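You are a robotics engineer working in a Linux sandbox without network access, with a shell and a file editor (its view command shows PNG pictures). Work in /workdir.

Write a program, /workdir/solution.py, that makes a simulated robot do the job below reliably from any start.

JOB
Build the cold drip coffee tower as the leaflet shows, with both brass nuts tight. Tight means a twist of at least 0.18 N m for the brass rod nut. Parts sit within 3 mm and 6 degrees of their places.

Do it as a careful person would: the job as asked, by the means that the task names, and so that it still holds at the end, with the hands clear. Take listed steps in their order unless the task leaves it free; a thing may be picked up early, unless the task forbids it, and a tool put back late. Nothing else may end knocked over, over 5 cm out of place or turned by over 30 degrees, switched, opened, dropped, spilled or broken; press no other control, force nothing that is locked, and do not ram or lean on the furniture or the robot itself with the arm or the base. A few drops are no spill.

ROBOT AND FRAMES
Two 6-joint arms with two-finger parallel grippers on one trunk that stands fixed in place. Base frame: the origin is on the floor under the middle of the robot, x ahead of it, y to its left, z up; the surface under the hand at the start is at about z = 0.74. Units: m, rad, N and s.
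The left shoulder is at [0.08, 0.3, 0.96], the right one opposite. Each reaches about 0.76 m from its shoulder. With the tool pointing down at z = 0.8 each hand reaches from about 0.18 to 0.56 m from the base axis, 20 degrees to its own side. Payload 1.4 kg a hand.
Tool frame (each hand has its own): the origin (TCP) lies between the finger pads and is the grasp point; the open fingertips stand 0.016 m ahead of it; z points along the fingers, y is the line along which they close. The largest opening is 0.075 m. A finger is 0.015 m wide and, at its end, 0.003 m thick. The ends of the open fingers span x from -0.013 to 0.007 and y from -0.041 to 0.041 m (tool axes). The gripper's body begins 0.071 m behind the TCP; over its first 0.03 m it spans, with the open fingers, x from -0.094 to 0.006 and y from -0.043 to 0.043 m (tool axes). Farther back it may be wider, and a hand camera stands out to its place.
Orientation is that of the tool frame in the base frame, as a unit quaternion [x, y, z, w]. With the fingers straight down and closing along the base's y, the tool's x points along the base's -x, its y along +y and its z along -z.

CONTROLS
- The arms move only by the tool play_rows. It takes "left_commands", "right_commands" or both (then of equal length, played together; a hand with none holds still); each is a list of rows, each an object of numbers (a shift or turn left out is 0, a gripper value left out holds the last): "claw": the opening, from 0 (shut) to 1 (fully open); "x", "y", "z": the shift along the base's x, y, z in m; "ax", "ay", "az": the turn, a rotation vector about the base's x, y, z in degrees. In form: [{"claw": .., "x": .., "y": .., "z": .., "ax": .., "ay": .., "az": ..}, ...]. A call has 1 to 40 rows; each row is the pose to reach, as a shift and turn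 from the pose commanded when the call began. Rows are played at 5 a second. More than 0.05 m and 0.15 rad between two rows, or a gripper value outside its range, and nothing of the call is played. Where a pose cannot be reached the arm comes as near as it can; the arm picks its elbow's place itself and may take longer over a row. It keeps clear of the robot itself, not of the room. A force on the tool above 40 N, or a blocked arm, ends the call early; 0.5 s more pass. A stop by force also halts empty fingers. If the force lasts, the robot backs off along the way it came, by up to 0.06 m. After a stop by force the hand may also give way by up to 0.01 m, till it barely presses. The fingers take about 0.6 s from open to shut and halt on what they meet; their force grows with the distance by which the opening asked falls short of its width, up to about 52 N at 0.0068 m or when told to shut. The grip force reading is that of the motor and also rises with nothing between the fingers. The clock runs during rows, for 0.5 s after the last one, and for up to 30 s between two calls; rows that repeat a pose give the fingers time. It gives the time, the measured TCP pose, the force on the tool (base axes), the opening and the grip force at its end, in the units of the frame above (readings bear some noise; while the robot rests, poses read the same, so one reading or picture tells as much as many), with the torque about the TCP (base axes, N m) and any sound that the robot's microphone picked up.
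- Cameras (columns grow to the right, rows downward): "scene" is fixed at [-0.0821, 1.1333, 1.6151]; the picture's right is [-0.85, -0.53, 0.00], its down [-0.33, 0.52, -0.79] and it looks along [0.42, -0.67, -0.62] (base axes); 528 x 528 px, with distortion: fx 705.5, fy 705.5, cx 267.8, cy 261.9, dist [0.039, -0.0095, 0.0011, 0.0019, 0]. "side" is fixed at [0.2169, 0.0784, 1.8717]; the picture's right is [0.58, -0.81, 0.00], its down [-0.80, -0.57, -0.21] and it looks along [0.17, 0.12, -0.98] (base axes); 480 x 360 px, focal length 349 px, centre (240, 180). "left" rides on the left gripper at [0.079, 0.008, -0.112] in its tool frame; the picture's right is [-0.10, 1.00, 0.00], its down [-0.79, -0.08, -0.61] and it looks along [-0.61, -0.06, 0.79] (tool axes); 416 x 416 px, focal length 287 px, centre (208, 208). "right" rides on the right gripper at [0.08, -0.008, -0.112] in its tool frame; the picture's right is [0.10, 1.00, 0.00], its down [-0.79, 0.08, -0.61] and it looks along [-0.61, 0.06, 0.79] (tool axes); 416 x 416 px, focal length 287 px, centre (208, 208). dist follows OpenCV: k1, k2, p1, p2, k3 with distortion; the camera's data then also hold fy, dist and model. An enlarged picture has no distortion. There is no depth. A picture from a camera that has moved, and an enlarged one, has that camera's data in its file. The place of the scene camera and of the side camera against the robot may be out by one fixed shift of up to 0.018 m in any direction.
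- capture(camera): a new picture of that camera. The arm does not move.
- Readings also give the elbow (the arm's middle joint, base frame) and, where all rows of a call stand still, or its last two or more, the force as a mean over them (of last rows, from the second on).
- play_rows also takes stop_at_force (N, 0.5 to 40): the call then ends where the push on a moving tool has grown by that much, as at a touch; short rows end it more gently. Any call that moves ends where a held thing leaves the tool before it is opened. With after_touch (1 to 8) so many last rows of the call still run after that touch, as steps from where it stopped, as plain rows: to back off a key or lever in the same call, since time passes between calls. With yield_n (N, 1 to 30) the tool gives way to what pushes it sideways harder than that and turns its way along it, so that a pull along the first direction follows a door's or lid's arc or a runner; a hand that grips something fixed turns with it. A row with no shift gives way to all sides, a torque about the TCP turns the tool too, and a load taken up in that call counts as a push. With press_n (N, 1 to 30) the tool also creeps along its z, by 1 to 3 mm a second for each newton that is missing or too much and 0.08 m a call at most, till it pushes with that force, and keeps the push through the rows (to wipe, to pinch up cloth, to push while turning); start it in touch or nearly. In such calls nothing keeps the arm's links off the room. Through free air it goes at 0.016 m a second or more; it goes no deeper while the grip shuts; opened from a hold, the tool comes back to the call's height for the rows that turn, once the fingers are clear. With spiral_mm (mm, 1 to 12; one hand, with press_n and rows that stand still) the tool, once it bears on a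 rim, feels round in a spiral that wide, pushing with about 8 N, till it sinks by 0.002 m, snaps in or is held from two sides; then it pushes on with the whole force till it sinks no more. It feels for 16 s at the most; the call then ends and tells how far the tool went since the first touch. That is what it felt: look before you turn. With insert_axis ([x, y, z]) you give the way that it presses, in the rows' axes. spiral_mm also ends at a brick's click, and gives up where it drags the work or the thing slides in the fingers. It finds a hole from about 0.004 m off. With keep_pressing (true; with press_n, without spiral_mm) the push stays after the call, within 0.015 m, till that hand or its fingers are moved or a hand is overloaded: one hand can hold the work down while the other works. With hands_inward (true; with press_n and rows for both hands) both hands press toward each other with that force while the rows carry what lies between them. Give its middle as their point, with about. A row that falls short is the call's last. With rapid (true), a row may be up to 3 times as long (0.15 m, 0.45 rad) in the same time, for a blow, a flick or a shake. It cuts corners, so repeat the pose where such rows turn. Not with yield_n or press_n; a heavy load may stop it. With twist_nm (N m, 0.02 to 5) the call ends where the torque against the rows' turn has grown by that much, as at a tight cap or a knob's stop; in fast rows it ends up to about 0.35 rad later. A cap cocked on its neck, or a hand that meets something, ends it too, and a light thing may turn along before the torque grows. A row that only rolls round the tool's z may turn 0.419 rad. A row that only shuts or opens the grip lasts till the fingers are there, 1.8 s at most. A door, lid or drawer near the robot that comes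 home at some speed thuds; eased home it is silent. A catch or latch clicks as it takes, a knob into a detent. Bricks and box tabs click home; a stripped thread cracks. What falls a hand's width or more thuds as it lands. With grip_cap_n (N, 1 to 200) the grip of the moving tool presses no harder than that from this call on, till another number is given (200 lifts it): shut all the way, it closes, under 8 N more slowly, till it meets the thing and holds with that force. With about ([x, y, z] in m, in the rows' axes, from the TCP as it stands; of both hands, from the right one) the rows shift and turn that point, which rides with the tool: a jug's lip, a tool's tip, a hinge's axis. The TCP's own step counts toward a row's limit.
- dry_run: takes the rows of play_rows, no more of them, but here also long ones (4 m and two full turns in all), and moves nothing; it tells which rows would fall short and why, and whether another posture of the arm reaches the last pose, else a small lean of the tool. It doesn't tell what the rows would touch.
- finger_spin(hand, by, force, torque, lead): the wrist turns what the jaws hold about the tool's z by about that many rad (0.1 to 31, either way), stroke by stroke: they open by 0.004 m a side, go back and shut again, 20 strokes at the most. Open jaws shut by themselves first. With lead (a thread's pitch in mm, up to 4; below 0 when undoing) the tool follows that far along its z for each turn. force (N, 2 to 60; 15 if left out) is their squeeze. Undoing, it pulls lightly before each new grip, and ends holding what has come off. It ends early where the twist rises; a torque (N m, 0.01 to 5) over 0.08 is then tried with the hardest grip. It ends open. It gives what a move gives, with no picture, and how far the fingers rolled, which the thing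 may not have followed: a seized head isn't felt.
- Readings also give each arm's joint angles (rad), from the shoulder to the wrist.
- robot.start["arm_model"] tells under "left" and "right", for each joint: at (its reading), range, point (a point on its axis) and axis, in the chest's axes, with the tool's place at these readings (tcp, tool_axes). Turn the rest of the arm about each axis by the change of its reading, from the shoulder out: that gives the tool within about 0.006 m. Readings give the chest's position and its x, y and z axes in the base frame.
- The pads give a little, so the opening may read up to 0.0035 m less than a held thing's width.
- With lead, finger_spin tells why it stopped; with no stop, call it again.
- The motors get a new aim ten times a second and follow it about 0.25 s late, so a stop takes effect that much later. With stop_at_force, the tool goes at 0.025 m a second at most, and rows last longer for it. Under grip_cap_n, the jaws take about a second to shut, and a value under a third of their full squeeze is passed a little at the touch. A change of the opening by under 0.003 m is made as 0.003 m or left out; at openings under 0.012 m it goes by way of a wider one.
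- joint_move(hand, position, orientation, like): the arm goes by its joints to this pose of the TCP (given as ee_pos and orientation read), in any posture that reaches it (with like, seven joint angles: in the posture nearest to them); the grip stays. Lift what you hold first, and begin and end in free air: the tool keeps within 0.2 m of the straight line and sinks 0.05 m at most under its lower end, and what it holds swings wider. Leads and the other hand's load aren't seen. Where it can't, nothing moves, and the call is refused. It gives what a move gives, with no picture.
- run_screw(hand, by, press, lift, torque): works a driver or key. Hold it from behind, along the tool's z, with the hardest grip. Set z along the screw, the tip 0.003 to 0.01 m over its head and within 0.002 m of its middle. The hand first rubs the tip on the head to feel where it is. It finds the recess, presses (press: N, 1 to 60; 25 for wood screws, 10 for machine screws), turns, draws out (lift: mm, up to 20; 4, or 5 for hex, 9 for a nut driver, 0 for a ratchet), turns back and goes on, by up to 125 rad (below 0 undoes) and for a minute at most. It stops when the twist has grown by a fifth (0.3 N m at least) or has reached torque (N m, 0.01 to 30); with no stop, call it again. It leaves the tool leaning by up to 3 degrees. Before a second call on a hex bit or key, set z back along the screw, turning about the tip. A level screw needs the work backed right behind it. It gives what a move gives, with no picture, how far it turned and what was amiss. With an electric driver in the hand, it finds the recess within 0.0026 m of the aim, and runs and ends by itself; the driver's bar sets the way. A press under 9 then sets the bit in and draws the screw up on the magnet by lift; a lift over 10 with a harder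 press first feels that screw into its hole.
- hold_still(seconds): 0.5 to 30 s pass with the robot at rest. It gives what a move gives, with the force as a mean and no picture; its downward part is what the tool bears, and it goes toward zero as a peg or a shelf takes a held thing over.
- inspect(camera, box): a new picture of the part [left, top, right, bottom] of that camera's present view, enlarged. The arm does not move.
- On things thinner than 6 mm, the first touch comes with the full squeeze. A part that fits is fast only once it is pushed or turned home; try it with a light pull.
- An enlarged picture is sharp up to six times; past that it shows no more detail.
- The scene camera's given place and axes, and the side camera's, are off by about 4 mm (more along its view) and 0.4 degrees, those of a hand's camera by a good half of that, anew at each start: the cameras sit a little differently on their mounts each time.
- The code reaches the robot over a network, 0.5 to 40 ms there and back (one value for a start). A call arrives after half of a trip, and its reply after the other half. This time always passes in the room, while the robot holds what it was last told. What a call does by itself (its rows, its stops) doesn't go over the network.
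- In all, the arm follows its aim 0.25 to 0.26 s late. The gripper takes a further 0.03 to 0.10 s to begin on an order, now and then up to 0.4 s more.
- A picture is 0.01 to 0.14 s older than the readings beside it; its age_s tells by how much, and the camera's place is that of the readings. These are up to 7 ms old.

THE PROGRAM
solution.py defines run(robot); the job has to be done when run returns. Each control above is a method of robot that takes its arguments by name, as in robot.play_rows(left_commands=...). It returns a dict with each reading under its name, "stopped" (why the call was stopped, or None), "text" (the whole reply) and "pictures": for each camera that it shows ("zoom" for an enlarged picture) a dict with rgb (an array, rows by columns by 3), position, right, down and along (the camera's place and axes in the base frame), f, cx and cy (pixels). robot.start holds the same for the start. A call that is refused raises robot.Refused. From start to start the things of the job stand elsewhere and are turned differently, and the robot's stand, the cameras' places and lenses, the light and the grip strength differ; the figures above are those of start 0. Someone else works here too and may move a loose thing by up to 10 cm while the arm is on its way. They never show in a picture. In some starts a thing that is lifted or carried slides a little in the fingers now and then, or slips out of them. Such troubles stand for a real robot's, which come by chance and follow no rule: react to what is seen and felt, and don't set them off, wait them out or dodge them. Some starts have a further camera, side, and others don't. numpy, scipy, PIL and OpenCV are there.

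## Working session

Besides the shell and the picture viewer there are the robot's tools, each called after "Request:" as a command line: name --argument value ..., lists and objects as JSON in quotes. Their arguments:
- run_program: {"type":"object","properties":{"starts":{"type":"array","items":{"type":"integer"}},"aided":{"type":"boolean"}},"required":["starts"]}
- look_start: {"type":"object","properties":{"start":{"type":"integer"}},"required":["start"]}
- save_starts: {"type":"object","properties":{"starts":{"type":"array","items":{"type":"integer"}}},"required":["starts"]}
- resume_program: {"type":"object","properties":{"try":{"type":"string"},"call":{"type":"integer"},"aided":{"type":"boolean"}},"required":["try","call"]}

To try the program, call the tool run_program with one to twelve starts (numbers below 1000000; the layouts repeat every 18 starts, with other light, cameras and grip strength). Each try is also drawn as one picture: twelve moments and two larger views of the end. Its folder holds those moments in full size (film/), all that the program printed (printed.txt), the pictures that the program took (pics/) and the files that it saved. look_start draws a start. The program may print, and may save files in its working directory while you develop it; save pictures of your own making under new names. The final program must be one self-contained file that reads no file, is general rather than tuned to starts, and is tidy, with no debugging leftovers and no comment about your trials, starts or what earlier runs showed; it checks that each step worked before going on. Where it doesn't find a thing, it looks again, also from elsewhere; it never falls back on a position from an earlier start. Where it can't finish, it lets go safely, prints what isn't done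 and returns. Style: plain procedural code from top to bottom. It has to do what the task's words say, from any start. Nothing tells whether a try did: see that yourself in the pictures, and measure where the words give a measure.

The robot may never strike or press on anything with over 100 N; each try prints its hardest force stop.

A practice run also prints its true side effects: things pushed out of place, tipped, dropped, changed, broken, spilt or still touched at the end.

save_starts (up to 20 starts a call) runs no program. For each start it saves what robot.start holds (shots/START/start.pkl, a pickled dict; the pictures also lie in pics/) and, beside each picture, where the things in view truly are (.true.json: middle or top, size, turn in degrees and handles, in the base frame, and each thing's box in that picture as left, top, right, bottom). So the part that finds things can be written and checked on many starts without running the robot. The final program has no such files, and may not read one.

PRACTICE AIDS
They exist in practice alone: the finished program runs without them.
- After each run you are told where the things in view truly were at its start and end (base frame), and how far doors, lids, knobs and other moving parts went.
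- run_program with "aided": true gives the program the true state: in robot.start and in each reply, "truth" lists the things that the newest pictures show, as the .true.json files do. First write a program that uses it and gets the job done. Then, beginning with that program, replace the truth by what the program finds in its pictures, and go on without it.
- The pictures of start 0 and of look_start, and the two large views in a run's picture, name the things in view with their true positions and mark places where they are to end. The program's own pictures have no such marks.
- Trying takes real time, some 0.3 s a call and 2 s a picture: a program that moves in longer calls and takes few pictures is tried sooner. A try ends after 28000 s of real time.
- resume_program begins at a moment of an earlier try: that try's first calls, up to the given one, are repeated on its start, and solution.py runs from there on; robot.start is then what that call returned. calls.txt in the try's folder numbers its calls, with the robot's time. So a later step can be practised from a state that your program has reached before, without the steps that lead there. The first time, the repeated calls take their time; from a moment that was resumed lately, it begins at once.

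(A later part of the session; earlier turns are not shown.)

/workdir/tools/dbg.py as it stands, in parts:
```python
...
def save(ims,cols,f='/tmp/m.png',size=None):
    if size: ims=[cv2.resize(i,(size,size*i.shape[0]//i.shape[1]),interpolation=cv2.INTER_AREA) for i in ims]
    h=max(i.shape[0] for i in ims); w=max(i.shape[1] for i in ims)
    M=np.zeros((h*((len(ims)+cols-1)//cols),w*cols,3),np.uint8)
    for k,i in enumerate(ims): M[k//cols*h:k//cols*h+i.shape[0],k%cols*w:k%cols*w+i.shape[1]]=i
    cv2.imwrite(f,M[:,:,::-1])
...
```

View /workdir/runs/041_start309/film.png

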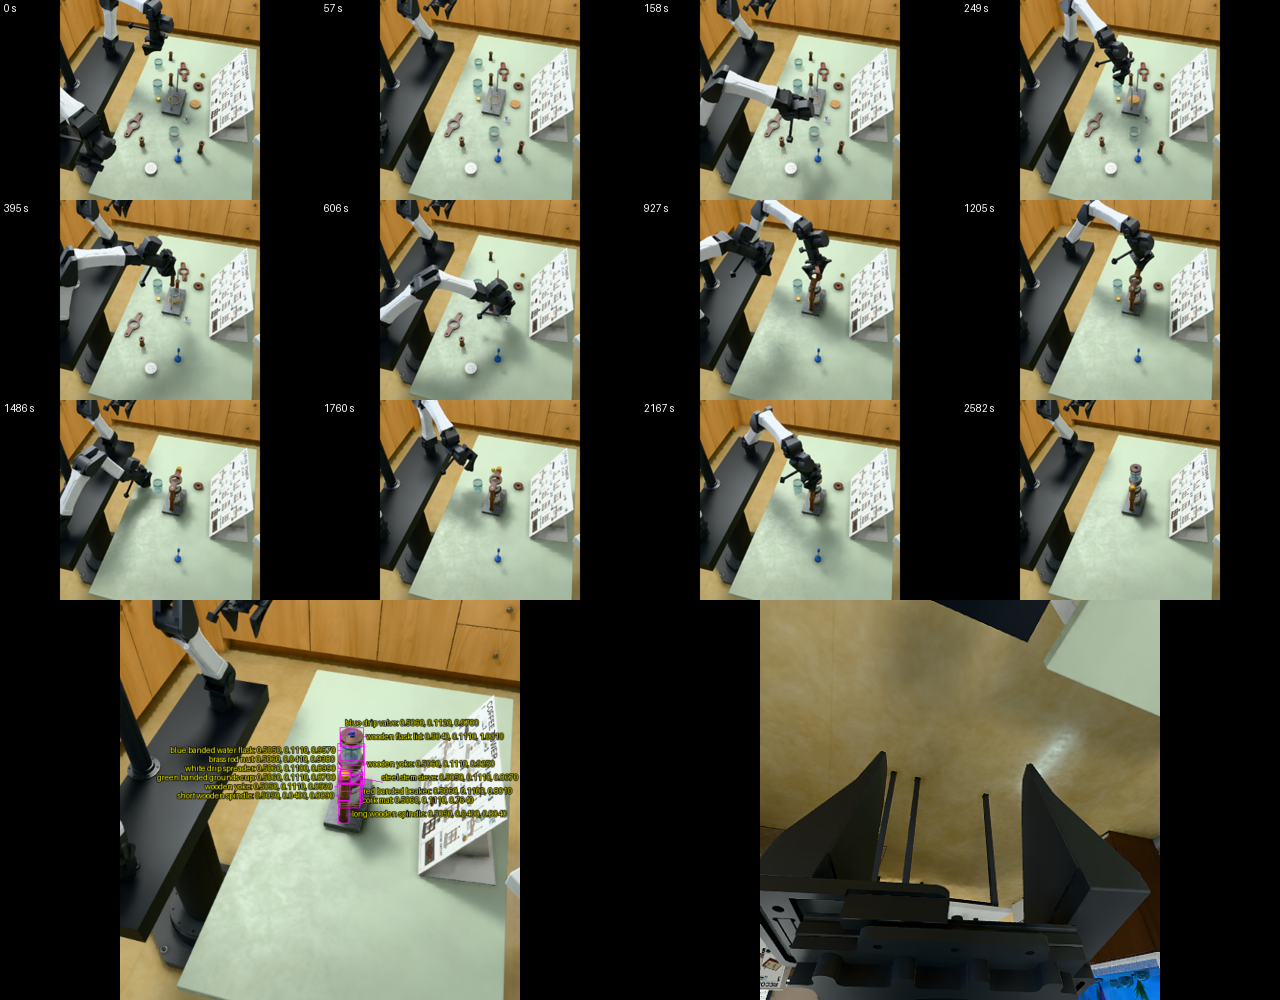

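Request:
run_program --starts '[316,317,318,319,320,321,322,323]'

```text
start 316: the program ran to its end; ended at 1249 s after 779 calls; force stops 0; side effects: ct nut1 is still touched; picture: runs/042_start316/film.png
truly, at the start (base frame, m): cork mat middle [0.429, 0.227, 0.744], turned -28.0 degrees; red banded beaker middle [0.471, -0.355, 0.772], turned -177.0 degrees; long wooden spindle middle [0.339, 0.209, 0.784], turned -72.0 degrees; short wooden spindle middle [0.731, 0.478, 0.771], turned 123.0 degrees; wooden yoke middle [0.401, 0.365, 0.745], turned 169.0 degrees; long wooden spindle middle [0.632, -0.221, 0.784], turned 152.0 degrees; short wooden spindle middle [0.312, -0.351, 0.771], turned -60.0 degrees; wooden yoke middle [0.418, -0.15, 0.745], turned -88.0 degrees; green banded grounds cup middle [0.486, 0.5, 0.768], turned 156.0 degrees; blue banded water flask middle [0.693, 0.4, 0.783], turned 65.0 degrees; steel stem sieve middle [0.329, -0.201, 0.761], turned 83.0 degrees; white drip spreader middle [0.32, -0.096, 0.747], turned -4.0 degrees; blue drip valve middle [0.569, -0.194, 0.792], turned -82.0 degrees; wooden flask lid middle [0.33, 0.502, 0.747], turned -56.0 degrees; brass rod nut middle [0.28, 0.151, 0.748], turned -151.0 degrees; brass rod nut middle [0.325, 0.021, 0.748], turned 40.0 degrees
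truly, at the end (base frame, m): 
Not done: nut, nut, flask, valve, lid

start 317: the program ran to its end; ended at 2035 s after 1197 calls; force stops 0; side effects: none; picture: runs/042_start317/film.png
truly, at the start (base frame, m): cork mat middle [0.323, -0.055, 0.744], turned -15.0 degrees; red banded beaker middle [0.268, -0.459, 0.772], turned 13.0 degrees; long wooden spindle middle [0.579, 0.208, 0.784], turned 99.0 degrees; short wooden spindle middle [0.586, 0.01, 0.771], turned -17.0 degrees; wooden yoke middle [0.469, 0.251, 0.745], turned 82.0 degrees; long wooden spindle middle [0.363, -0.311, 0.784], turned 19.0 degrees; short wooden spindle middle [0.675, -0.41, 0.771], turned 13.0 degrees; wooden yoke middle [0.622, -0.288, 0.745], turned -54.0 degrees; green banded grounds cup middle [0.275, -0.205, 0.768], turned -45.0 degrees; blue banded water flask middle [0.481, 0.075, 0.783], turned -113.0 degrees; steel stem sieve middle [0.438, -0.29, 0.761], turned -28.0 degrees; white drip spreader middle [0.405, -0.492, 0.747], turned 155.0 degrees; blue drip valve middle [0.519, -0.492, 0.792], turned 43.0 degrees; wooden flask lid middle [0.367, 0.39, 0.747], turned -123.0 degrees; brass rod nut middle [0.279, 0.132, 0.748], turned 47.0 degrees; brass rod nut middle [0.395, 0.111, 0.748], turned -68.0 degrees
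truly, at the end (base frame, m): cork mat middle [0.453, -0.09, 0.764], turned -51.0 degrees; red banded beaker middle [0.454, -0.089, 0.801], turned 76.0 degrees; long wooden spindle middle [0.454, -0.02, 0.804], turned 76.0 degrees; short wooden spindle middle [0.453, -0.021, 0.889], turned 6.0 degrees; wooden yoke middle [0.453, -0.091, 0.925], turned 90.0 degrees; long wooden spindle middle [0.453, -0.16, 0.804], turned 43.0 degrees; short wooden spindle middle [0.453, -0.161, 0.889], turned 40.0 degrees; wooden yoke middle [0.453, -0.09, 0.853], turned 90.0 degrees; green banded grounds cup middle [0.453, -0.089, 0.87], turned 10.0 degrees; blue banded water flask middle [0.452, -0.091, 0.957], turned -125.0 degrees; steel stem sieve middle [0.453, -0.089, 0.867], turned -6.0 degrees; white drip spreader middle [0.452, -0.09, 0.899], turned -148.0 degrees; blue drip valve middle [0.452, -0.092, 0.97], turned 96.0 degrees; wooden flask lid middle [0.452, -0.092, 1.001], turned 170.0 degrees; brass rod nut middle [0.454, -0.02, 0.938], turned 28.0 degrees; brass rod nut middle [0.454, -0.16, 0.938], turned -95.0 degrees

start 318: the program ran to its end; ended at 2119 s after 1251 calls; force stops 0; side effects: none; picture: runs/042_start318/film.png
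truly, at the start (base frame, m): cork mat middle [0.58, -0.062, 0.744], turned -151.0 degrees; red banded beaker middle [0.541, -0.534, 0.772], turned 66.0 degrees; long wooden spindle middle [0.332, 0.265, 0.784], turned -89.0 degrees; short wooden spindle middle [0.358, 0.168, 0.771], turned -119.0 degrees; wooden yoke middle [0.516, 0.179, 0.745], turned 103.0 degrees; long wooden spindle middle [0.575, -0.163, 0.784], turned 37.0 degrees; short wooden spindle middle [0.298, -0.285, 0.771], turned -162.0 degrees; wooden yoke middle [0.423, -0.245, 0.745], turned -103.0 degrees; green banded grounds cup middle [0.442, 0.33, 0.768], turned -71.0 degrees; blue banded water flask middle [0.7, 0.225, 0.783], turned 103.0 degrees; steel stem sieve middle [0.256, -0.175, 0.761], turned -64.0 degrees; white drip spreader middle [0.548, -0.259, 0.747], turned 69.0 degrees; blue drip valve middle [0.578, -0.362, 0.792], turned 73.0 degrees; wooden flask lid middle [0.566, 0.368, 0.747], turned 20.0 degrees; brass rod nut middle [0.308, -0.06, 0.748], turned 9.0 degrees; brass rod nut middle [0.303, 0.113, 0.748], turned 117.0 degrees
truly, at the end (base frame, m): cork mat middle [0.455, -0.04, 0.764], turned 168.0 degrees; red banded beaker middle [0.454, -0.039, 0.801], turned 89.0 degrees; long wooden spindle middle [0.454, 0.03, 0.804], turned -121.0 degrees; short wooden spindle middle [0.454, 0.031, 0.889], turned -141.0 degrees; wooden yoke middle [0.454, -0.04, 0.853], turned 90.0 degrees; long wooden spindle middle [0.454, -0.109, 0.804], turned 46.0 degrees; short wooden spindle middle [0.455, -0.11, 0.889], turned -145.0 degrees; wooden yoke middle [0.454, -0.04, 0.925], turned -90.0 degrees; green banded grounds cup middle [0.453, -0.04, 0.87], turned -135.0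 degrees; blue banded water flask middle [0.454, -0.039, 0.957], turned -41.0 degrees; steel stem sieve middle [0.451, -0.04, 0.867], turned -19.0 degrees; white drip spreader middle [0.452, -0.04, 0.899], turned 100.0 degrees; blue drip valve middle [0.455, -0.038, 0.97], turned 110.0 degrees; wooden flask lid middle [0.453, -0.039, 1.001], turned -28.0 degrees; brass rod nut middle [0.455, -0.11, 0.938], turned -3.0 degrees; brass rod nut middle [0.455, 0.03, 0.938], turned 102.0 degrees

start 319: the program ran to its end; ended at 2642 s after 1670 calls; force stops 0; side effects: none; picture: runs/042_start319/film.png
truly, at the start (base frame, m): cork mat middle [0.337, 0.055, 0.744], turned 102.0 degrees; red banded beaker middle [0.396, -0.216, 0.772], turned 11.0 degrees; long wooden spindle middle [0.607, 0.333, 0.784], turned -41.0 degrees; short wooden spindle middle [0.585, 0.27, 0.771], turned 85.0 degrees; wooden yoke middle [0.376, 0.338, 0.745], turned 111.0 degrees; long wooden spindle middle [0.733, -0.379, 0.784], turned -98.0 degrees; short wooden spindle middle [0.632, -0.189, 0.771], turned -105.0 degrees; wooden yoke middle [0.493, -0.35, 0.745], turned -91.0 degrees; green banded grounds cup middle [0.418, 0.155, 0.768], turned -20.0 degrees; blue banded water flask middle [0.516, 0.349, 0.783], turned 132.0 degrees; steel stem sieve middle [0.612, -0.042, 0.761], turned 11.0 degrees; white drip spreader middle [0.387, -0.482, 0.747], turned 136.0 degrees; blue drip valve middle [0.347, -0.371, 0.792], turned 46.0 degrees; wooden flask lid middle [0.612, 0.495, 0.747], turned -73.0 degrees; brass rod nut middle [0.315, 0.175, 0.748], turned -150.0 degrees; brass rod nut middle [0.413, -0.078, 0.748], turned -99.0 degrees
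truly, at the end (base frame, m): cork mat middle [0.502, 0.009, 0.764], turned 55.0 degrees; red banded beaker middle [0.503, 0.009, 0.801], turned 1.0 degrees; long wooden spindle middle [0.508, 0.079, 0.804], turned -66.0 degrees; short wooden spindle middle [0.507, 0.079, 0.889], turned 63.0 degrees; wooden yoke middle [0.502, 0.009, 0.925], turned 86.0 degrees; long wooden spindle middle [0.497, -0.061, 0.804], turned -69.0 degrees; short wooden spindle middle [0.498, -0.061, 0.889], turned -85.0 degrees; wooden yoke middle [0.502, 0.009, 0.853], turned -94.0 degrees; green banded grounds cup middle [0.502, 0.009, 0.87], turned -81.0 degrees; blue banded water flask middle [0.502, 0.008, 0.957], turned -115.0 degrees; steel stem sieve middle [0.502, 0.008, 0.867], turned -14.0 degrees; white drip spreader middle [0.502, 0.008, 0.899], turned -155.0 degrees; blue drip valve middle [0.502, 0.009, 0.973], turned 78.0 degrees; wooden flask lid middle [0.501, 0.008, 1.001], turned 170.0 degrees; brass rod nut middle [0.508, 0.079, 0.938], turned -166.0 degrees; brass rod nut middle [0.498, -0.061, 0.938], turned -123.0 degrees

start 320: the program ran to its end; ended at 2380 s after 1542 calls; force stops 0; side effects: none; picture: runs/042_start320/film.png
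truly, at the start (base frame, m): cork mat middle [0.362, 0.116, 0.744], turned 126.0 degrees; red banded beaker middle [0.589, -0.051, 0.772], turned -153.0 degrees; long wooden spindle middle [0.369, 0.337, 0.784], turned -155.0 degrees; short wooden spindle middle [0.464, 0.357, 0.771], turned 17.0 degrees; wooden yoke middle [0.5, 0.203, 0.745], turned -83.0 degrees; long wooden spindle middle [0.346, -0.295, 0.784], turned 2.0 degrees; short wooden spindle middle [0.433, -0.324, 0.771], turned -67.0 degrees; wooden yoke middle [0.487, -0.472, 0.745], turned -103.0 degrees; green banded grounds cup middle [0.344, 0.24, 0.768], turned -160.0 degrees; blue banded water flask middle [0.614, 0.25, 0.783], turned -153.0 degrees; steel stem sieve middle [0.461, -0.222, 0.761], turned -111.0 degrees; white drip spreader middle [0.292, -0.217, 0.747], turned -77.0 degrees; blue drip valve middle [0.514, -0.292, 0.792], turned 5.0 degrees; wooden flask lid middle [0.58, 0.043, 0.747], turned -32.0 degrees; brass rod nut middle [0.386, -0.239, 0.748], turned -132.0 degrees; brass rod nut middle [0.543, -0.234, 0.748], turned -35.0 degrees
truly, at the end (base frame, m): cork mat middle [0.453, -0.039, 0.764], turned 71.0 degrees; red banded beaker middle [0.453, -0.04, 0.801], turned 164.0 degrees; long wooden spindle middle [0.454, 0.03, 0.804], turned -166.0 degrees; short wooden spindle middle [0.454, 0.03, 0.889], turned -22.0 degrees; wooden yoke middle [0.454, -0.04, 0.925], turned -90.0 degrees; long wooden spindle middle [0.454, -0.11, 0.804], turned 19.0 degrees; short wooden spindle middle [0.454, -0.11, 0.889], turned -40.0 degrees; wooden yoke middle [0.454, -0.041, 0.853], turned 90.0 degrees; green banded grounds cup middle [0.455, -0.041, 0.87], turned 138.0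 degrees; blue banded water flask middle [0.454, -0.041, 0.957], turned 170.0 degrees; steel stem sieve middle [0.456, -0.041, 0.867], turned -87.0 degrees; white drip spreader middle [0.454, -0.042, 0.899], turned -64.0 degrees; blue drip valve middle [0.453, -0.041, 0.97], turned 40.0 degrees; wooden flask lid middle [0.454, -0.04, 1.001], turned -39.0 degrees; brass rod nut middle [0.454, -0.11, 0.938], turned -113.0 degrees; brass rod nut middle [0.454, 0.03, 0.938], turned 31.0 degrees

start 321: the program ran to its end; ended at 3616 s after 2588 calls; force stops 0; side effects: none; picture: runs/042_start321/film.png
truly, at the start (base frame, m): cork mat middle [0.77, 0.404, 0.744], turned -161.0 degrees; red banded beaker middle [0.677, -0.45, 0.772], turned -125.0 degrees; long wooden spindle middle [0.709, 0.175, 0.784], turned 0.0 degrees; short wooden spindle middle [0.535, 0.412, 0.771], turned 174.0 degrees; wooden yoke middle [0.593, 0.262, 0.745], turned 94.0 degrees; long wooden spindle middle [0.535, -0.334, 0.784], turned 172.0 degrees; short wooden spindle middle [0.46, -0.352, 0.771], turned 43.0 degrees; wooden yoke middle [0.643, -0.205, 0.745], turned 75.0 degrees; green banded grounds cup middle [0.485, -0.043, 0.768], turned -122.0 degrees; blue banded water flask middle [0.476, 0.093, 0.783], turned -175.0 degrees; steel stem sieve middle [0.472, -0.163, 0.761], turned -13.0 degrees; white drip spreader middle [0.473, -0.249, 0.747], turned 142.0 degrees; blue drip valve middle [0.567, -0.453, 0.792], turned 54.0 degrees; wooden flask lid middle [0.455, 0.281, 0.747], turned -123.0 degrees; brass rod nut middle [0.715, 0.119, 0.748], turned 5.0 degrees; brass rod nut middle [0.469, 0.167, 0.748], turned 84.0 degrees
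truly, at the end (base frame, m): cork mat middle [0.584, 0.009, 0.764], turned 175.0 degrees; red banded beaker middle [0.583, 0.01, 0.801], turned -127.0 degrees; long wooden spindle middle [0.601, 0.076, 0.804], turned -19.0 degrees; short wooden spindle middle [0.601, 0.076, 0.889], turned 121.0 degrees; wooden yoke middle [0.584, 0.008, 0.925], turned 77.0 degrees; long wooden spindle middle [0.569, -0.06, 0.804], turned 166.0 degrees; short wooden spindle middle [0.568, -0.06, 0.889], turned 68.0 degrees; wooden yoke middle [0.585, 0.008, 0.853], turned 77.0 degrees; green banded grounds cup middle [0.585, 0.007, 0.87], turned -98.0 degrees; blue banded water flask middle [0.505, 0.43, 0.783], turned -115.0 degrees; steel stem sieve middle [0.585, 0.006, 0.867], turned -9.0 degrees; white drip spreader middle [0.584, 0.007, 0.899], turned 147.0 degrees; blue drip valve middle [0.567, -0.453, 0.792], turned 54.0 degrees; wooden flask lid middle [0.455, 0.281, 0.747], turned -123.0 degrees; brass rod nut middle [0.452, -0.239, 0.748], turned 57.0 degrees; brass rod nut middle [0.601, 0.076, 0.938], turned 77.0 degrees
Not done: nut, flask, valve, lid

start 322: the program ran to its end; ended at 2152 s after 1329 calls; force stops 0; side effects: none; picture: runs/042_start322/film.png
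truly, at the start (base frame, m): cork mat middle [0.311, -0.039, 0.744], turned 128.0 degrees; red banded beaker middle [0.339, -0.219, 0.772], turned -36.0 degrees; long wooden spindle middle [0.744, 0.217, 0.784], turned -127.0 degrees; short wooden spindle middle [0.556, 0.032, 0.771], turned -30.0 degrees; wooden yoke middle [0.517, 0.194, 0.745], turned 70.0 degrees; long wooden spindle middle [0.553, -0.059, 0.784], turned 128.0 degrees; short wooden spindle middle [0.514, -0.244, 0.771], turned -119.0 degrees; wooden yoke middle [0.33, -0.431, 0.745], turned -42.0 degrees; green banded grounds cup middle [0.356, 0.213, 0.768], turned 146.0 degrees; blue banded water flask middle [0.667, 0.203, 0.783], turned 145.0 degrees; steel stem sieve middle [0.468, -0.524, 0.761], turned -10.0 degrees; white drip spreader middle [0.668, -0.446, 0.747], turned 99.0 degrees; blue drip valve middle [0.525, -0.395, 0.792], turned -156.0 degrees; wooden flask lid middle [0.372, 0.065, 0.747], turned -2.0 degrees; brass rod nut middle [0.479, 0.058, 0.748], turned 167.0 degrees; brass rod nut middle [0.34, -0.141, 0.748], turned 27.0 degrees
truly, at the end (base frame, m): cork mat middle [0.455, -0.09, 0.764], turned 86.0 degrees; red banded beaker middle [0.455, -0.089, 0.801], turned -54.0 degrees; long wooden spindle middle [0.454, -0.02, 0.804], turned -148.0 degrees; short wooden spindle middle [0.453, -0.02, 0.889], turned -43.0 degrees; wooden yoke middle [0.453, -0.09, 0.925], turned 90.0 degrees; long wooden spindle middle [0.454, -0.16, 0.804], turned 136.0 degrees; short wooden spindle middle [0.454, -0.16, 0.889], turned -93.0 degrees; wooden yoke middle [0.454, -0.09, 0.853], turned 90.0 degrees; green banded grounds cup middle [0.453, -0.089, 0.87], turned 89.0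 degrees; blue banded water flask middle [0.454, -0.09, 0.957], turned 109.0 degrees; steel stem sieve middle [0.452, -0.088, 0.867], turned 55.0 degrees; white drip spreader middle [0.452, -0.089, 0.899], turned 117.0 degrees; blue drip valve middle [0.454, -0.091, 0.97], turned -120.0 degrees; wooden flask lid middle [0.455, -0.089, 1.001], turned -20.0 degrees; brass rod nut middle [0.454, -0.02, 0.938], turned 160.0 degrees; brass rod nut middle [0.454, -0.16, 0.938], turned 24.0 degrees

start 323: the program ran to its end; ended at 2008 s after 1169 calls; force stops 0; side effects: none; picture: runs/042_start323/film.png
truly, at the start (base frame, m): cork mat middle [0.262, -0.058, 0.744], turned 57.0 degrees; red banded beaker middle [0.312, -0.517, 0.772], turned -81.0 degrees; long wooden spindle middle [0.524, 0.028, 0.784], turned -34.0 degrees; short wooden spindle middle [0.767, 0.141, 0.771], turned -174.0 degrees; wooden yoke middle [0.424, 0.068, 0.745], turned -94.0 degrees; long wooden spindle middle [0.635, -0.262, 0.784], turned 98.0 degrees; short wooden spindle middle [0.488, -0.435, 0.771], turned 35.0 degrees; wooden yoke middle [0.579, -0.594, 0.745], turned 57.0 degrees; green banded grounds cup middle [0.395, 0.287, 0.768], turned -109.0 degrees; blue banded water flask middle [0.621, 0.067, 0.783], turned 75.0 degrees; steel stem sieve middle [0.357, -0.25, 0.761], turned -59.0 degrees; white drip spreader middle [0.397, -0.463, 0.747], turned -2.0 degrees; blue drip valve middle [0.585, -0.079, 0.792], turned -19.0 degrees; wooden flask lid middle [0.499, 0.286, 0.747], turned -93.0 degrees; brass rod nut middle [0.373, -0.385, 0.748], turned -132.0 degrees; brass rod nut middle [0.548, -0.218, 0.748], turned 55.0 degrees
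truly, at the end (base frame, m): cork mat middle [0.454, -0.14, 0.764], turned 3.0 degrees; red banded beaker middle [0.454, -0.14, 0.801], turned -36.0 degrees; long wooden spindle middle [0.454, -0.07, 0.804], turned -45.0 degrees; short wooden spindle middle [0.454, -0.07, 0.889], turned 161.0 degrees; wooden yoke middle [0.454, -0.14, 0.853], turned -90.0 degrees; long wooden spindle middle [0.454, -0.21, 0.804], turned 106.0 degrees; short wooden spindle middle [0.454, -0.21, 0.889], turned 67.0 degrees; wooden yoke middle [0.454, -0.14, 0.925], turned 90.0 degrees; green banded grounds cup middle [0.453, -0.141, 0.87], turned -163.0 degrees; blue banded water flask middle [0.454, -0.14, 0.957], turned 52.0 degrees; steel stem sieve middle [0.453, -0.14, 0.867], turned -47.0 degrees; white drip spreader middle [0.453, -0.141, 0.899], turned 46.0 degrees; blue drip valve middle [0.454, -0.141, 0.97], turned -60.0 degrees; wooden flask lid middle [0.455, -0.141, 1.001], turned -140.0 degrees; brass rod nut middle [0.455, -0.21, 0.938], turned -110.0 degrees; brass rod nut middle [0.454, -0.07, 0.938], turned 52.0 degrees
```

```bash
cd /workdir; for s in 316 319 321; do echo "== $s: $(cat runs/042_start$s/printed.txt | head -5)"; done; tail -n 75 runs/042_start316/calls.txt | awk '{printf "%s:%s:%s ", $1,$2,substr($4,1,4)}'; echo; ls runs/042_start316/pics/*.png | xargs -n1 basename | sort -n | tail -16 | tr '\n' ' '; cat src/85_nuts.py src/90_run.py; python3 -c "
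from PIL import Image
import glob,os
fs=sorted(glob.glob('runs/042_start316/pics/*.png'),key=lambda f:int(os.path.basename(f).split('_')[0]))[-10:]
ims=[Image.open(n).convert('RGB').resize((360,360)) for n in fs]
o=Image.new('RGB',(360*5,720))
for i,m in enumerate(ims):o.paste(m,(360*(i%5),360*(i//5)))
o.save('/tmp/m.png')"
```

```text
== 316: Not done: nut, nut, flask, valve, lid
== 319: 
== 321: Not done: nut, flask, valve, lid
705:1104.8:insp 706:1104.9:insp 707:1110.4:play 708:1111.9:play 709:1112.6:join 710:1113.3:join 711:1113.3:insp 712:1113.3:insp 713:1113.4:insp 714:1113.4:insp 715:1113.4:insp 716:1113.4:insp 717:1113.5:insp 718:1113.5:insp 719:1113.5:insp 720:1115.0:insp 721:1115.0:insp 722:1115.0:insp 723:1115.0:insp 724:1115.1:insp 725:1115.1:insp 726:1115.1:insp 727:1115.1:insp 728:1115.1:insp 729:1123.9:play 730:1127.4:play 731:1127.4:capt 732:1132.1:play 733:1133.8:play 734:1133.8:capt 735:1137.5:play 736:1137.5:capt 737:1141.8:play 738:1141.8:capt 739:1145.2:play 740:1145.2:capt 741:1149.6:play 742:1150.3:join 743:1163.4:play 744:1164.9:play 745:1164.9:capt 746:1169.7:play 747:1169.7:capt 748:1174.8:play 749:1174.8:capt 750:1178.9:play 751:1178.9:capt 752:1183.3:play 753:1183.3:capt 754:1186.8:play 755:1186.9:capt 756:1191.5:play 757:1192.2:join 758:1216.7:play 759:1218.8:play 760:1218.8:insp 761:1218.9:insp 762:1218.9:insp 763:1225.2:play 764:1226.7:play 765:1226.7:insp 766:1226.8:insp 767:1226.8:insp 768:1226.9:insp 769:1232.3:play 770:1232.3:insp 771:1232.4:insp 772:1232.4:insp 773:1232.5:insp 774:1238.1:play 775:1240.2:play 776:1240.9:join 777:1245.0:play 778:1248.1:play 779:1248.8:join 
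796_right.png 798_right.png 800_right.png 802_right.png 804_right.png 809_zoom.png 810_zoom.png 811_zoom.png 814_zoom.png 815_zoom.png 816_zoom.png 817_zoom.png 820_zoom.png 821_zoom.png 822_zoom.png 823_zoom.png # ---------------------------------------------------------------- the nuts

PITCH = 1.25 * MM
NUT_HOME = 190 * MM
LAG_SCATTER = np.array([5, 8, 12, 12, 5, 4]) * 1e-3
# The twist aimed at lies well over the 0.18 N m asked for. A firm one will do where
# the fingers roll off the nut again and again, or the whole tower turns on the table.
TIGHT, FIRM = 0.26, 0.21


def swivel(robot, hand, centre, tool, start, end, free=False):
    """Swings a tool pose round the upright axis through centre, from one angle to another.
    Returns the clockwise twist that the hand then exerts: the mean of its reading and what its joints' lag tells."""
    angles = np.linspace(start, end, int(abs(end - start) / 0.1) + 2)[1:]
    path = solve_joints(hand, np.array([upright(*centre, a) @ upright(*-centre) @ tool for a in angles]))
    forget_friction(hand)
    if not follow(robot, hand, path, free=free):
        return 0.0
    J = jacobian(frames_at(hand, links_now(hand)), centre)[[0, 1, 2, 5]] / (STIFFNESS * LAG_SCATTER)
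    load = np.linalg.lstsq(J.T, (links_now(hand) - path[-1]) / LAG_SCATTER, rcond=None)[0]
    return (load[3] + ARMS[hand]["torque"][2]) / 2


def start_thread(robot, hand, place):
    """Gives the held nut its first turn, if it is seen to sit on the rod's tip; one that still rides high
    is eased toward the rod's axis meanwhile. Tells whether it is seen to have sunk onto the thread."""
    nut, weights = ARMS[hand]["held"], [1, 1, 1.6]
    seen, miss = sight_load(robot, hand, middle_of(nut)), (pose_of(place) - nut["T"])[:3, 3]
    if not seen or np.linalg.norm(miss) > 3.5 * MM:
        return False
    high = np.linalg.norm(miss * weights) > 2 * MM
    shift = miss * high - 1.5 * MM * UP
    swivel(robot, hand, middle_of(nut) + shift, shifted(tool_now(hand), shift), 0, -place["turn"])
    if high:
        seen, miss = sight_load(robot, hand, middle_of(nut)), (pose_of(place) - nut["T"])[:3, 3]
    return seen > 0 and np.linalg.norm(miss * weights) <= 2 * MM


def plan_strokes(nut):
    """The hand, first grasp and angle of the longest clockwise stroke that can be made with ease."""
    costs = {hand: strain_at(hand, nut, nut["T"], 0, 0.025, wide_opening("nut")) + TILTS[:, None] ** 2 for hand in HANDS}
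    plans = []
    for hand in HANDS:
        for angle in np.array([120, 96, 72, 48, 30]) * DEG:
            total = over_stroke(costs[hand], angle) + 3 / angle
            plans.append((total.min(), hand, grasps("nut").reshape(-1, 4, 4)[total.argmin()], angle))
    cost, *plan = min(plans, key=lambda plan: plan[0])
    return plan if np.isfinite(cost) else None


def stroke(robot, hand, centre, tool, angle, longest, twists):
    """Turns the gripped nut by up to the angle, in steps that shorten as its twist grows over that of the
    first steps, till it is tight, the fingers begin to roll off it, or a firm twist grows no further.
    Notes each step's twist. Returns the angle turned and the most that the twist grew."""
    turned = grown = peak = firm_steps = 0
    while turned < angle - DEG and ARMS[hand]["opening"] > 0.02:
        step = min(longest if grown < 0.05 else max(TIGHT + 0.04 - grown, 3 * DEG), angle - turned)
        twists.append(swivel(robot, hand, centre, tool, -turned, -turned - step))
        turned += step
        grown = twists[-1] - np.clip(np.median(twists[:24]), 0.03, 0.14)
        peak, firm_steps = max(peak, grown), firm_steps + int(grown > FIRM)
        if grown > TIGHT or firm_steps > 2 or peak > max(0.15, grown + 0.03):
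            break
    return turned, peak


def tighten(robot, nut):
    """Runs a nut down its rod stroke by stroke. Tells whether it ended tight and is seen to be home."""
    plan = plan_strokes(nut)
    if plan is None:
        return False
    (hand, grasp, angle), heading = plan, yaw_of(the("base")["T"])
    opening, twists, peaks, tight = wide_opening("nut"), nut.setdefault("twists", []), np.zeros(5), False
    park(robot, OTHER[hand], middle_of(nut)[None])
    if not travel(robot, hand, solve_joints(hand, shifted(nut["T"] @ grasp, UP * 0.025)), opening):
        return False
    for count in range(int(9 * 2 * np.pi / angle)):
        # A stroke under load may have shifted the tower.
        if count % 4 == 0 or peaks[-1] > 0.1:
            views = watch(robot, nut, middle_of(nut), 0.11)
            refit(views, nut, loosen(nut, 0.5), 0.6 + 4 * peaks[-1])
            error = arm_error(views, hand, middle_of(nut))
        nut["T"] = the("base")["T"] @ nut["seat"]
        centre, tool = middle_of(nut) - error, shifted(nut["T"] @ grasp, -error)
        for _ in range(3):
            if np.linalg.norm(apply(tool_now(hand), PAD) - apply(tool, PAD)) > 2.5 * MM:
                glide(robot, hand, tool)
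        far = nut["seat"][2, 3] > NUT_HOME + 1.2 * PITCH
        set_opening(robot, hand, 0, 36 if far else 200)
        longest = 10 * DEG if peaks[-1] > 0.2 else angle if far else 18 * DEG
        turned, peak = stroke(robot, hand, centre, tool, angle, longest, twists)
        peaks = np.r_[peaks[1:], peak]
        tower_turns = wrap(heading - yaw_of(the("base")["T"])) > 3 * DEG
        tight = (peaks > TIGHT).sum() >= 2 or (peaks > FIRM).sum() >= (2 if tower_turns else 3)
        nut["seat"] = upright(*nut["seat"][:2, 3], max(NUT_HOME, nut["seat"][2, 3] - PITCH * turned / (2 * np.pi)))
        ease_off(robot, hand, opening)
        if tight or not turned or peaks.min() > 0.15:
            break
        swivel(robot, hand, centre, shifted(tool, UP * 5 * MM * (peak > 0.15)), -turned, 0, free=True)
    glide(robot, hand, shifted(tool_now(hand), UP * 0.025))
    home = {"on": the("base"), "seat": upright(*nut.pop("seat")[:2, 3], NUT_HOME), "leeway": MM}
    if seated(robot, hand, nut, home):
        nut["seat"] = home["seat"]
    return tight and "seat" in nut


# ---------------------------------------------------------------- the job

# The leaflet's steps: the kind of part, what it fits on, its place along the base, and three heights of its
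# foot (mm): when seated, where it has to find its way into its fit, and where it clears what is already there.
STEPS = (("mat", "base", 0, 20, 24, 24),
         ("beaker", "base", 0, 29, 29, 29),
         ("long", "base", 1, 20, 200, 200),
         ("long", "base", -1, 20, 200, 200),
         ("yoke", "base", 0, 108, 200, 200),
         ("cup", "yoke", 0, 102, 118, 118),
         ("sieve", "cup", 0, 105.5, 121, 158),
         ("spreader", "cup", 0, 152, 158, 158),
         ("short", "base", 1, 118, 200, 200),
         ("short", "base", -1, 118, 200, 200),
         ("yoke", "base", 0, 180, 200, 200),
         ("nut", "base", 1, 197.5, 200, 200),
         ("nut", "base", -1, 197.5, 200, 200),
         ("flask", "yoke", 0, 174, 190, 190),
         ("valve", "flask", 0, 178, 193, 260),
         ("lid", "flask", 0, 254, 260, 281))


def tower_place(kind, host, side, seat, gate, over):
    return {"on": max((thing for thing in THINGS if thing["kind"] == host), key=lambda thing: thing["T"][2, 3]),
            "seat": upright(side * ROD_X, 0, seat * MM), "gate": (gate - seat) * MM, "over": (over - seat) * MM,
            "drop": np.clip(gate - seat - 8, 4.5, 68) * MM * (kind not in ("nut", "valve")),
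            "turn": 48 * DEG * (kind == "nut"), "leeway": MM}


def make_room(robot, part, place):
    """Moves away a loose part that stands close to the given one or to its place. Tells whether it did."""
    ends = np.array([part["T"], pose_of(place)])
    gaps = [(np.linalg.norm((ends - other["T"])[:, :2, 3], axis=1).min(), other) for other in without(loose_parts(), part)]
    for other in [other for gap, other in sorted(gaps, key=lambda pair: pair[0]) if gap < 0.2]:
        spots = [T for T in free_spots(other, ["left" if other["T"][1, 3] > 0 else "right"])
                 if np.linalg.norm((ends - T)[:, :2, 3], axis=1).min() > 0.22]
        if spots and bring(robot, other, table_place(spots[0])):
            return True
    return False


def bring(robot, part, place):
    """Brings a part to a place, with detours and new tries as needed. Tells whether it is seen to sit there."""
    for _ in range(14):
        if not recover(robot, part):
            # It may have fallen into its place, or onto the tower close by.
            look_at(robot, "left", pose_of(place)[:3, 3], -0.6, 0.6)
            if seated(robot, "left", part, place):
                return True
            if part["lost"]:
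                break
        standing = lean_of(part["T"]) < 1
        plan = plan_move(part, place) if standing else plan_righting(part)
        if plan is None:
            helped = (standing and draw_nearer(robot, part)) or ("seat" in place and make_room(robot, part, place))
            if standing and not helped:
                break
            continue
        hand, grasp, target = plan
        park(robot, OTHER[hand], np.array([middle_of(part), pose_of(target)[:3, 3]]))
        tool = part["T"] @ grasp
        if stuck(part, place):
            taken, target = press_again(robot, hand, part, grasp, place), place
        else:
            taken = pick(robot, hand, part, grasp)
            if taken and not put(robot, hand, target) and holding(hand) and not set_down(robot, hand):
                break
        if not taken:
            part.setdefault("failed", []).append(tool)
        elif target is place and np.linalg.norm((pose_of(place) - part["T"])[:2, 3]) < 0.03:
            if seated(robot, hand, part, place):
                return True
    return False


def clear_the_site(robot):
    """Moves parts aside that the growing tower would hem in."""
    base, built = the("base")["T"], []
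    for kind, _, side, seat, *_ in STEPS:
        for part in [t for t in loose_parts() if t["kind"] == kind and np.linalg.norm((t["T"] - base)[:2, 3]) < 0.25]:
            THINGS.extend(built)
            later = min(taking_strain(hand, part, part["T"]).min() for hand in HANDS)
            THINGS[:] = without(THINGS, *built)
            if later > 4:
                now, hand = min((taking_strain(hand, part, part["T"]).min(), hand) for hand in HANDS)
                if now < later - 1:
                    bring(robot, part, table_place(free_spots(part, [hand])[0]))
        built.append({"kind": kind, "T": base @ upright(side * ROD_X, 0, seat * MM)})


def do_step(robot, kind, host, side, *heights):
    """Adds one part to the tower. Tells whether it is seen to sit there, and if it is a nut, whether it is tight."""
    place = tower_place(kind, host, side, *heights)
    part = max((thing for thing in loose_parts() if thing["kind"] == kind),
               key=lambda thing: side * apply(inverse(pose_of(place)), thing["T"][:3, 3])[0])
    for _ in range(4):
        if "seat" not in part:
            if not bring(robot, part, place):
                break
            part["seat"], part["T"] = place["seat"], pose_of(place)
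        if kind != "nut" or tighten(robot, part):
            return True
    return False


def run(robot):
    if not survey(robot):
        print("Nothing built. Not found:", ", ".join(missing_kinds()))
        return
    clear_the_site(robot)
    for number, step in enumerate(STEPS):
        if not do_step(robot, *step):
            print("Not done:", ", ".join(kind for kind, *_ in STEPS[number:]))
            break
    else:
        for kind in NUDGES:
            if not recentre(robot, the(kind)):
                print("Not quite in its place:", kind)
    for hand in HANDS:
        if holding(hand) and not set_down(robot, hand):
            print("No safe spot to let go of the", ARMS[hand]["held"]["kind"])
        park(robot, hand)
```

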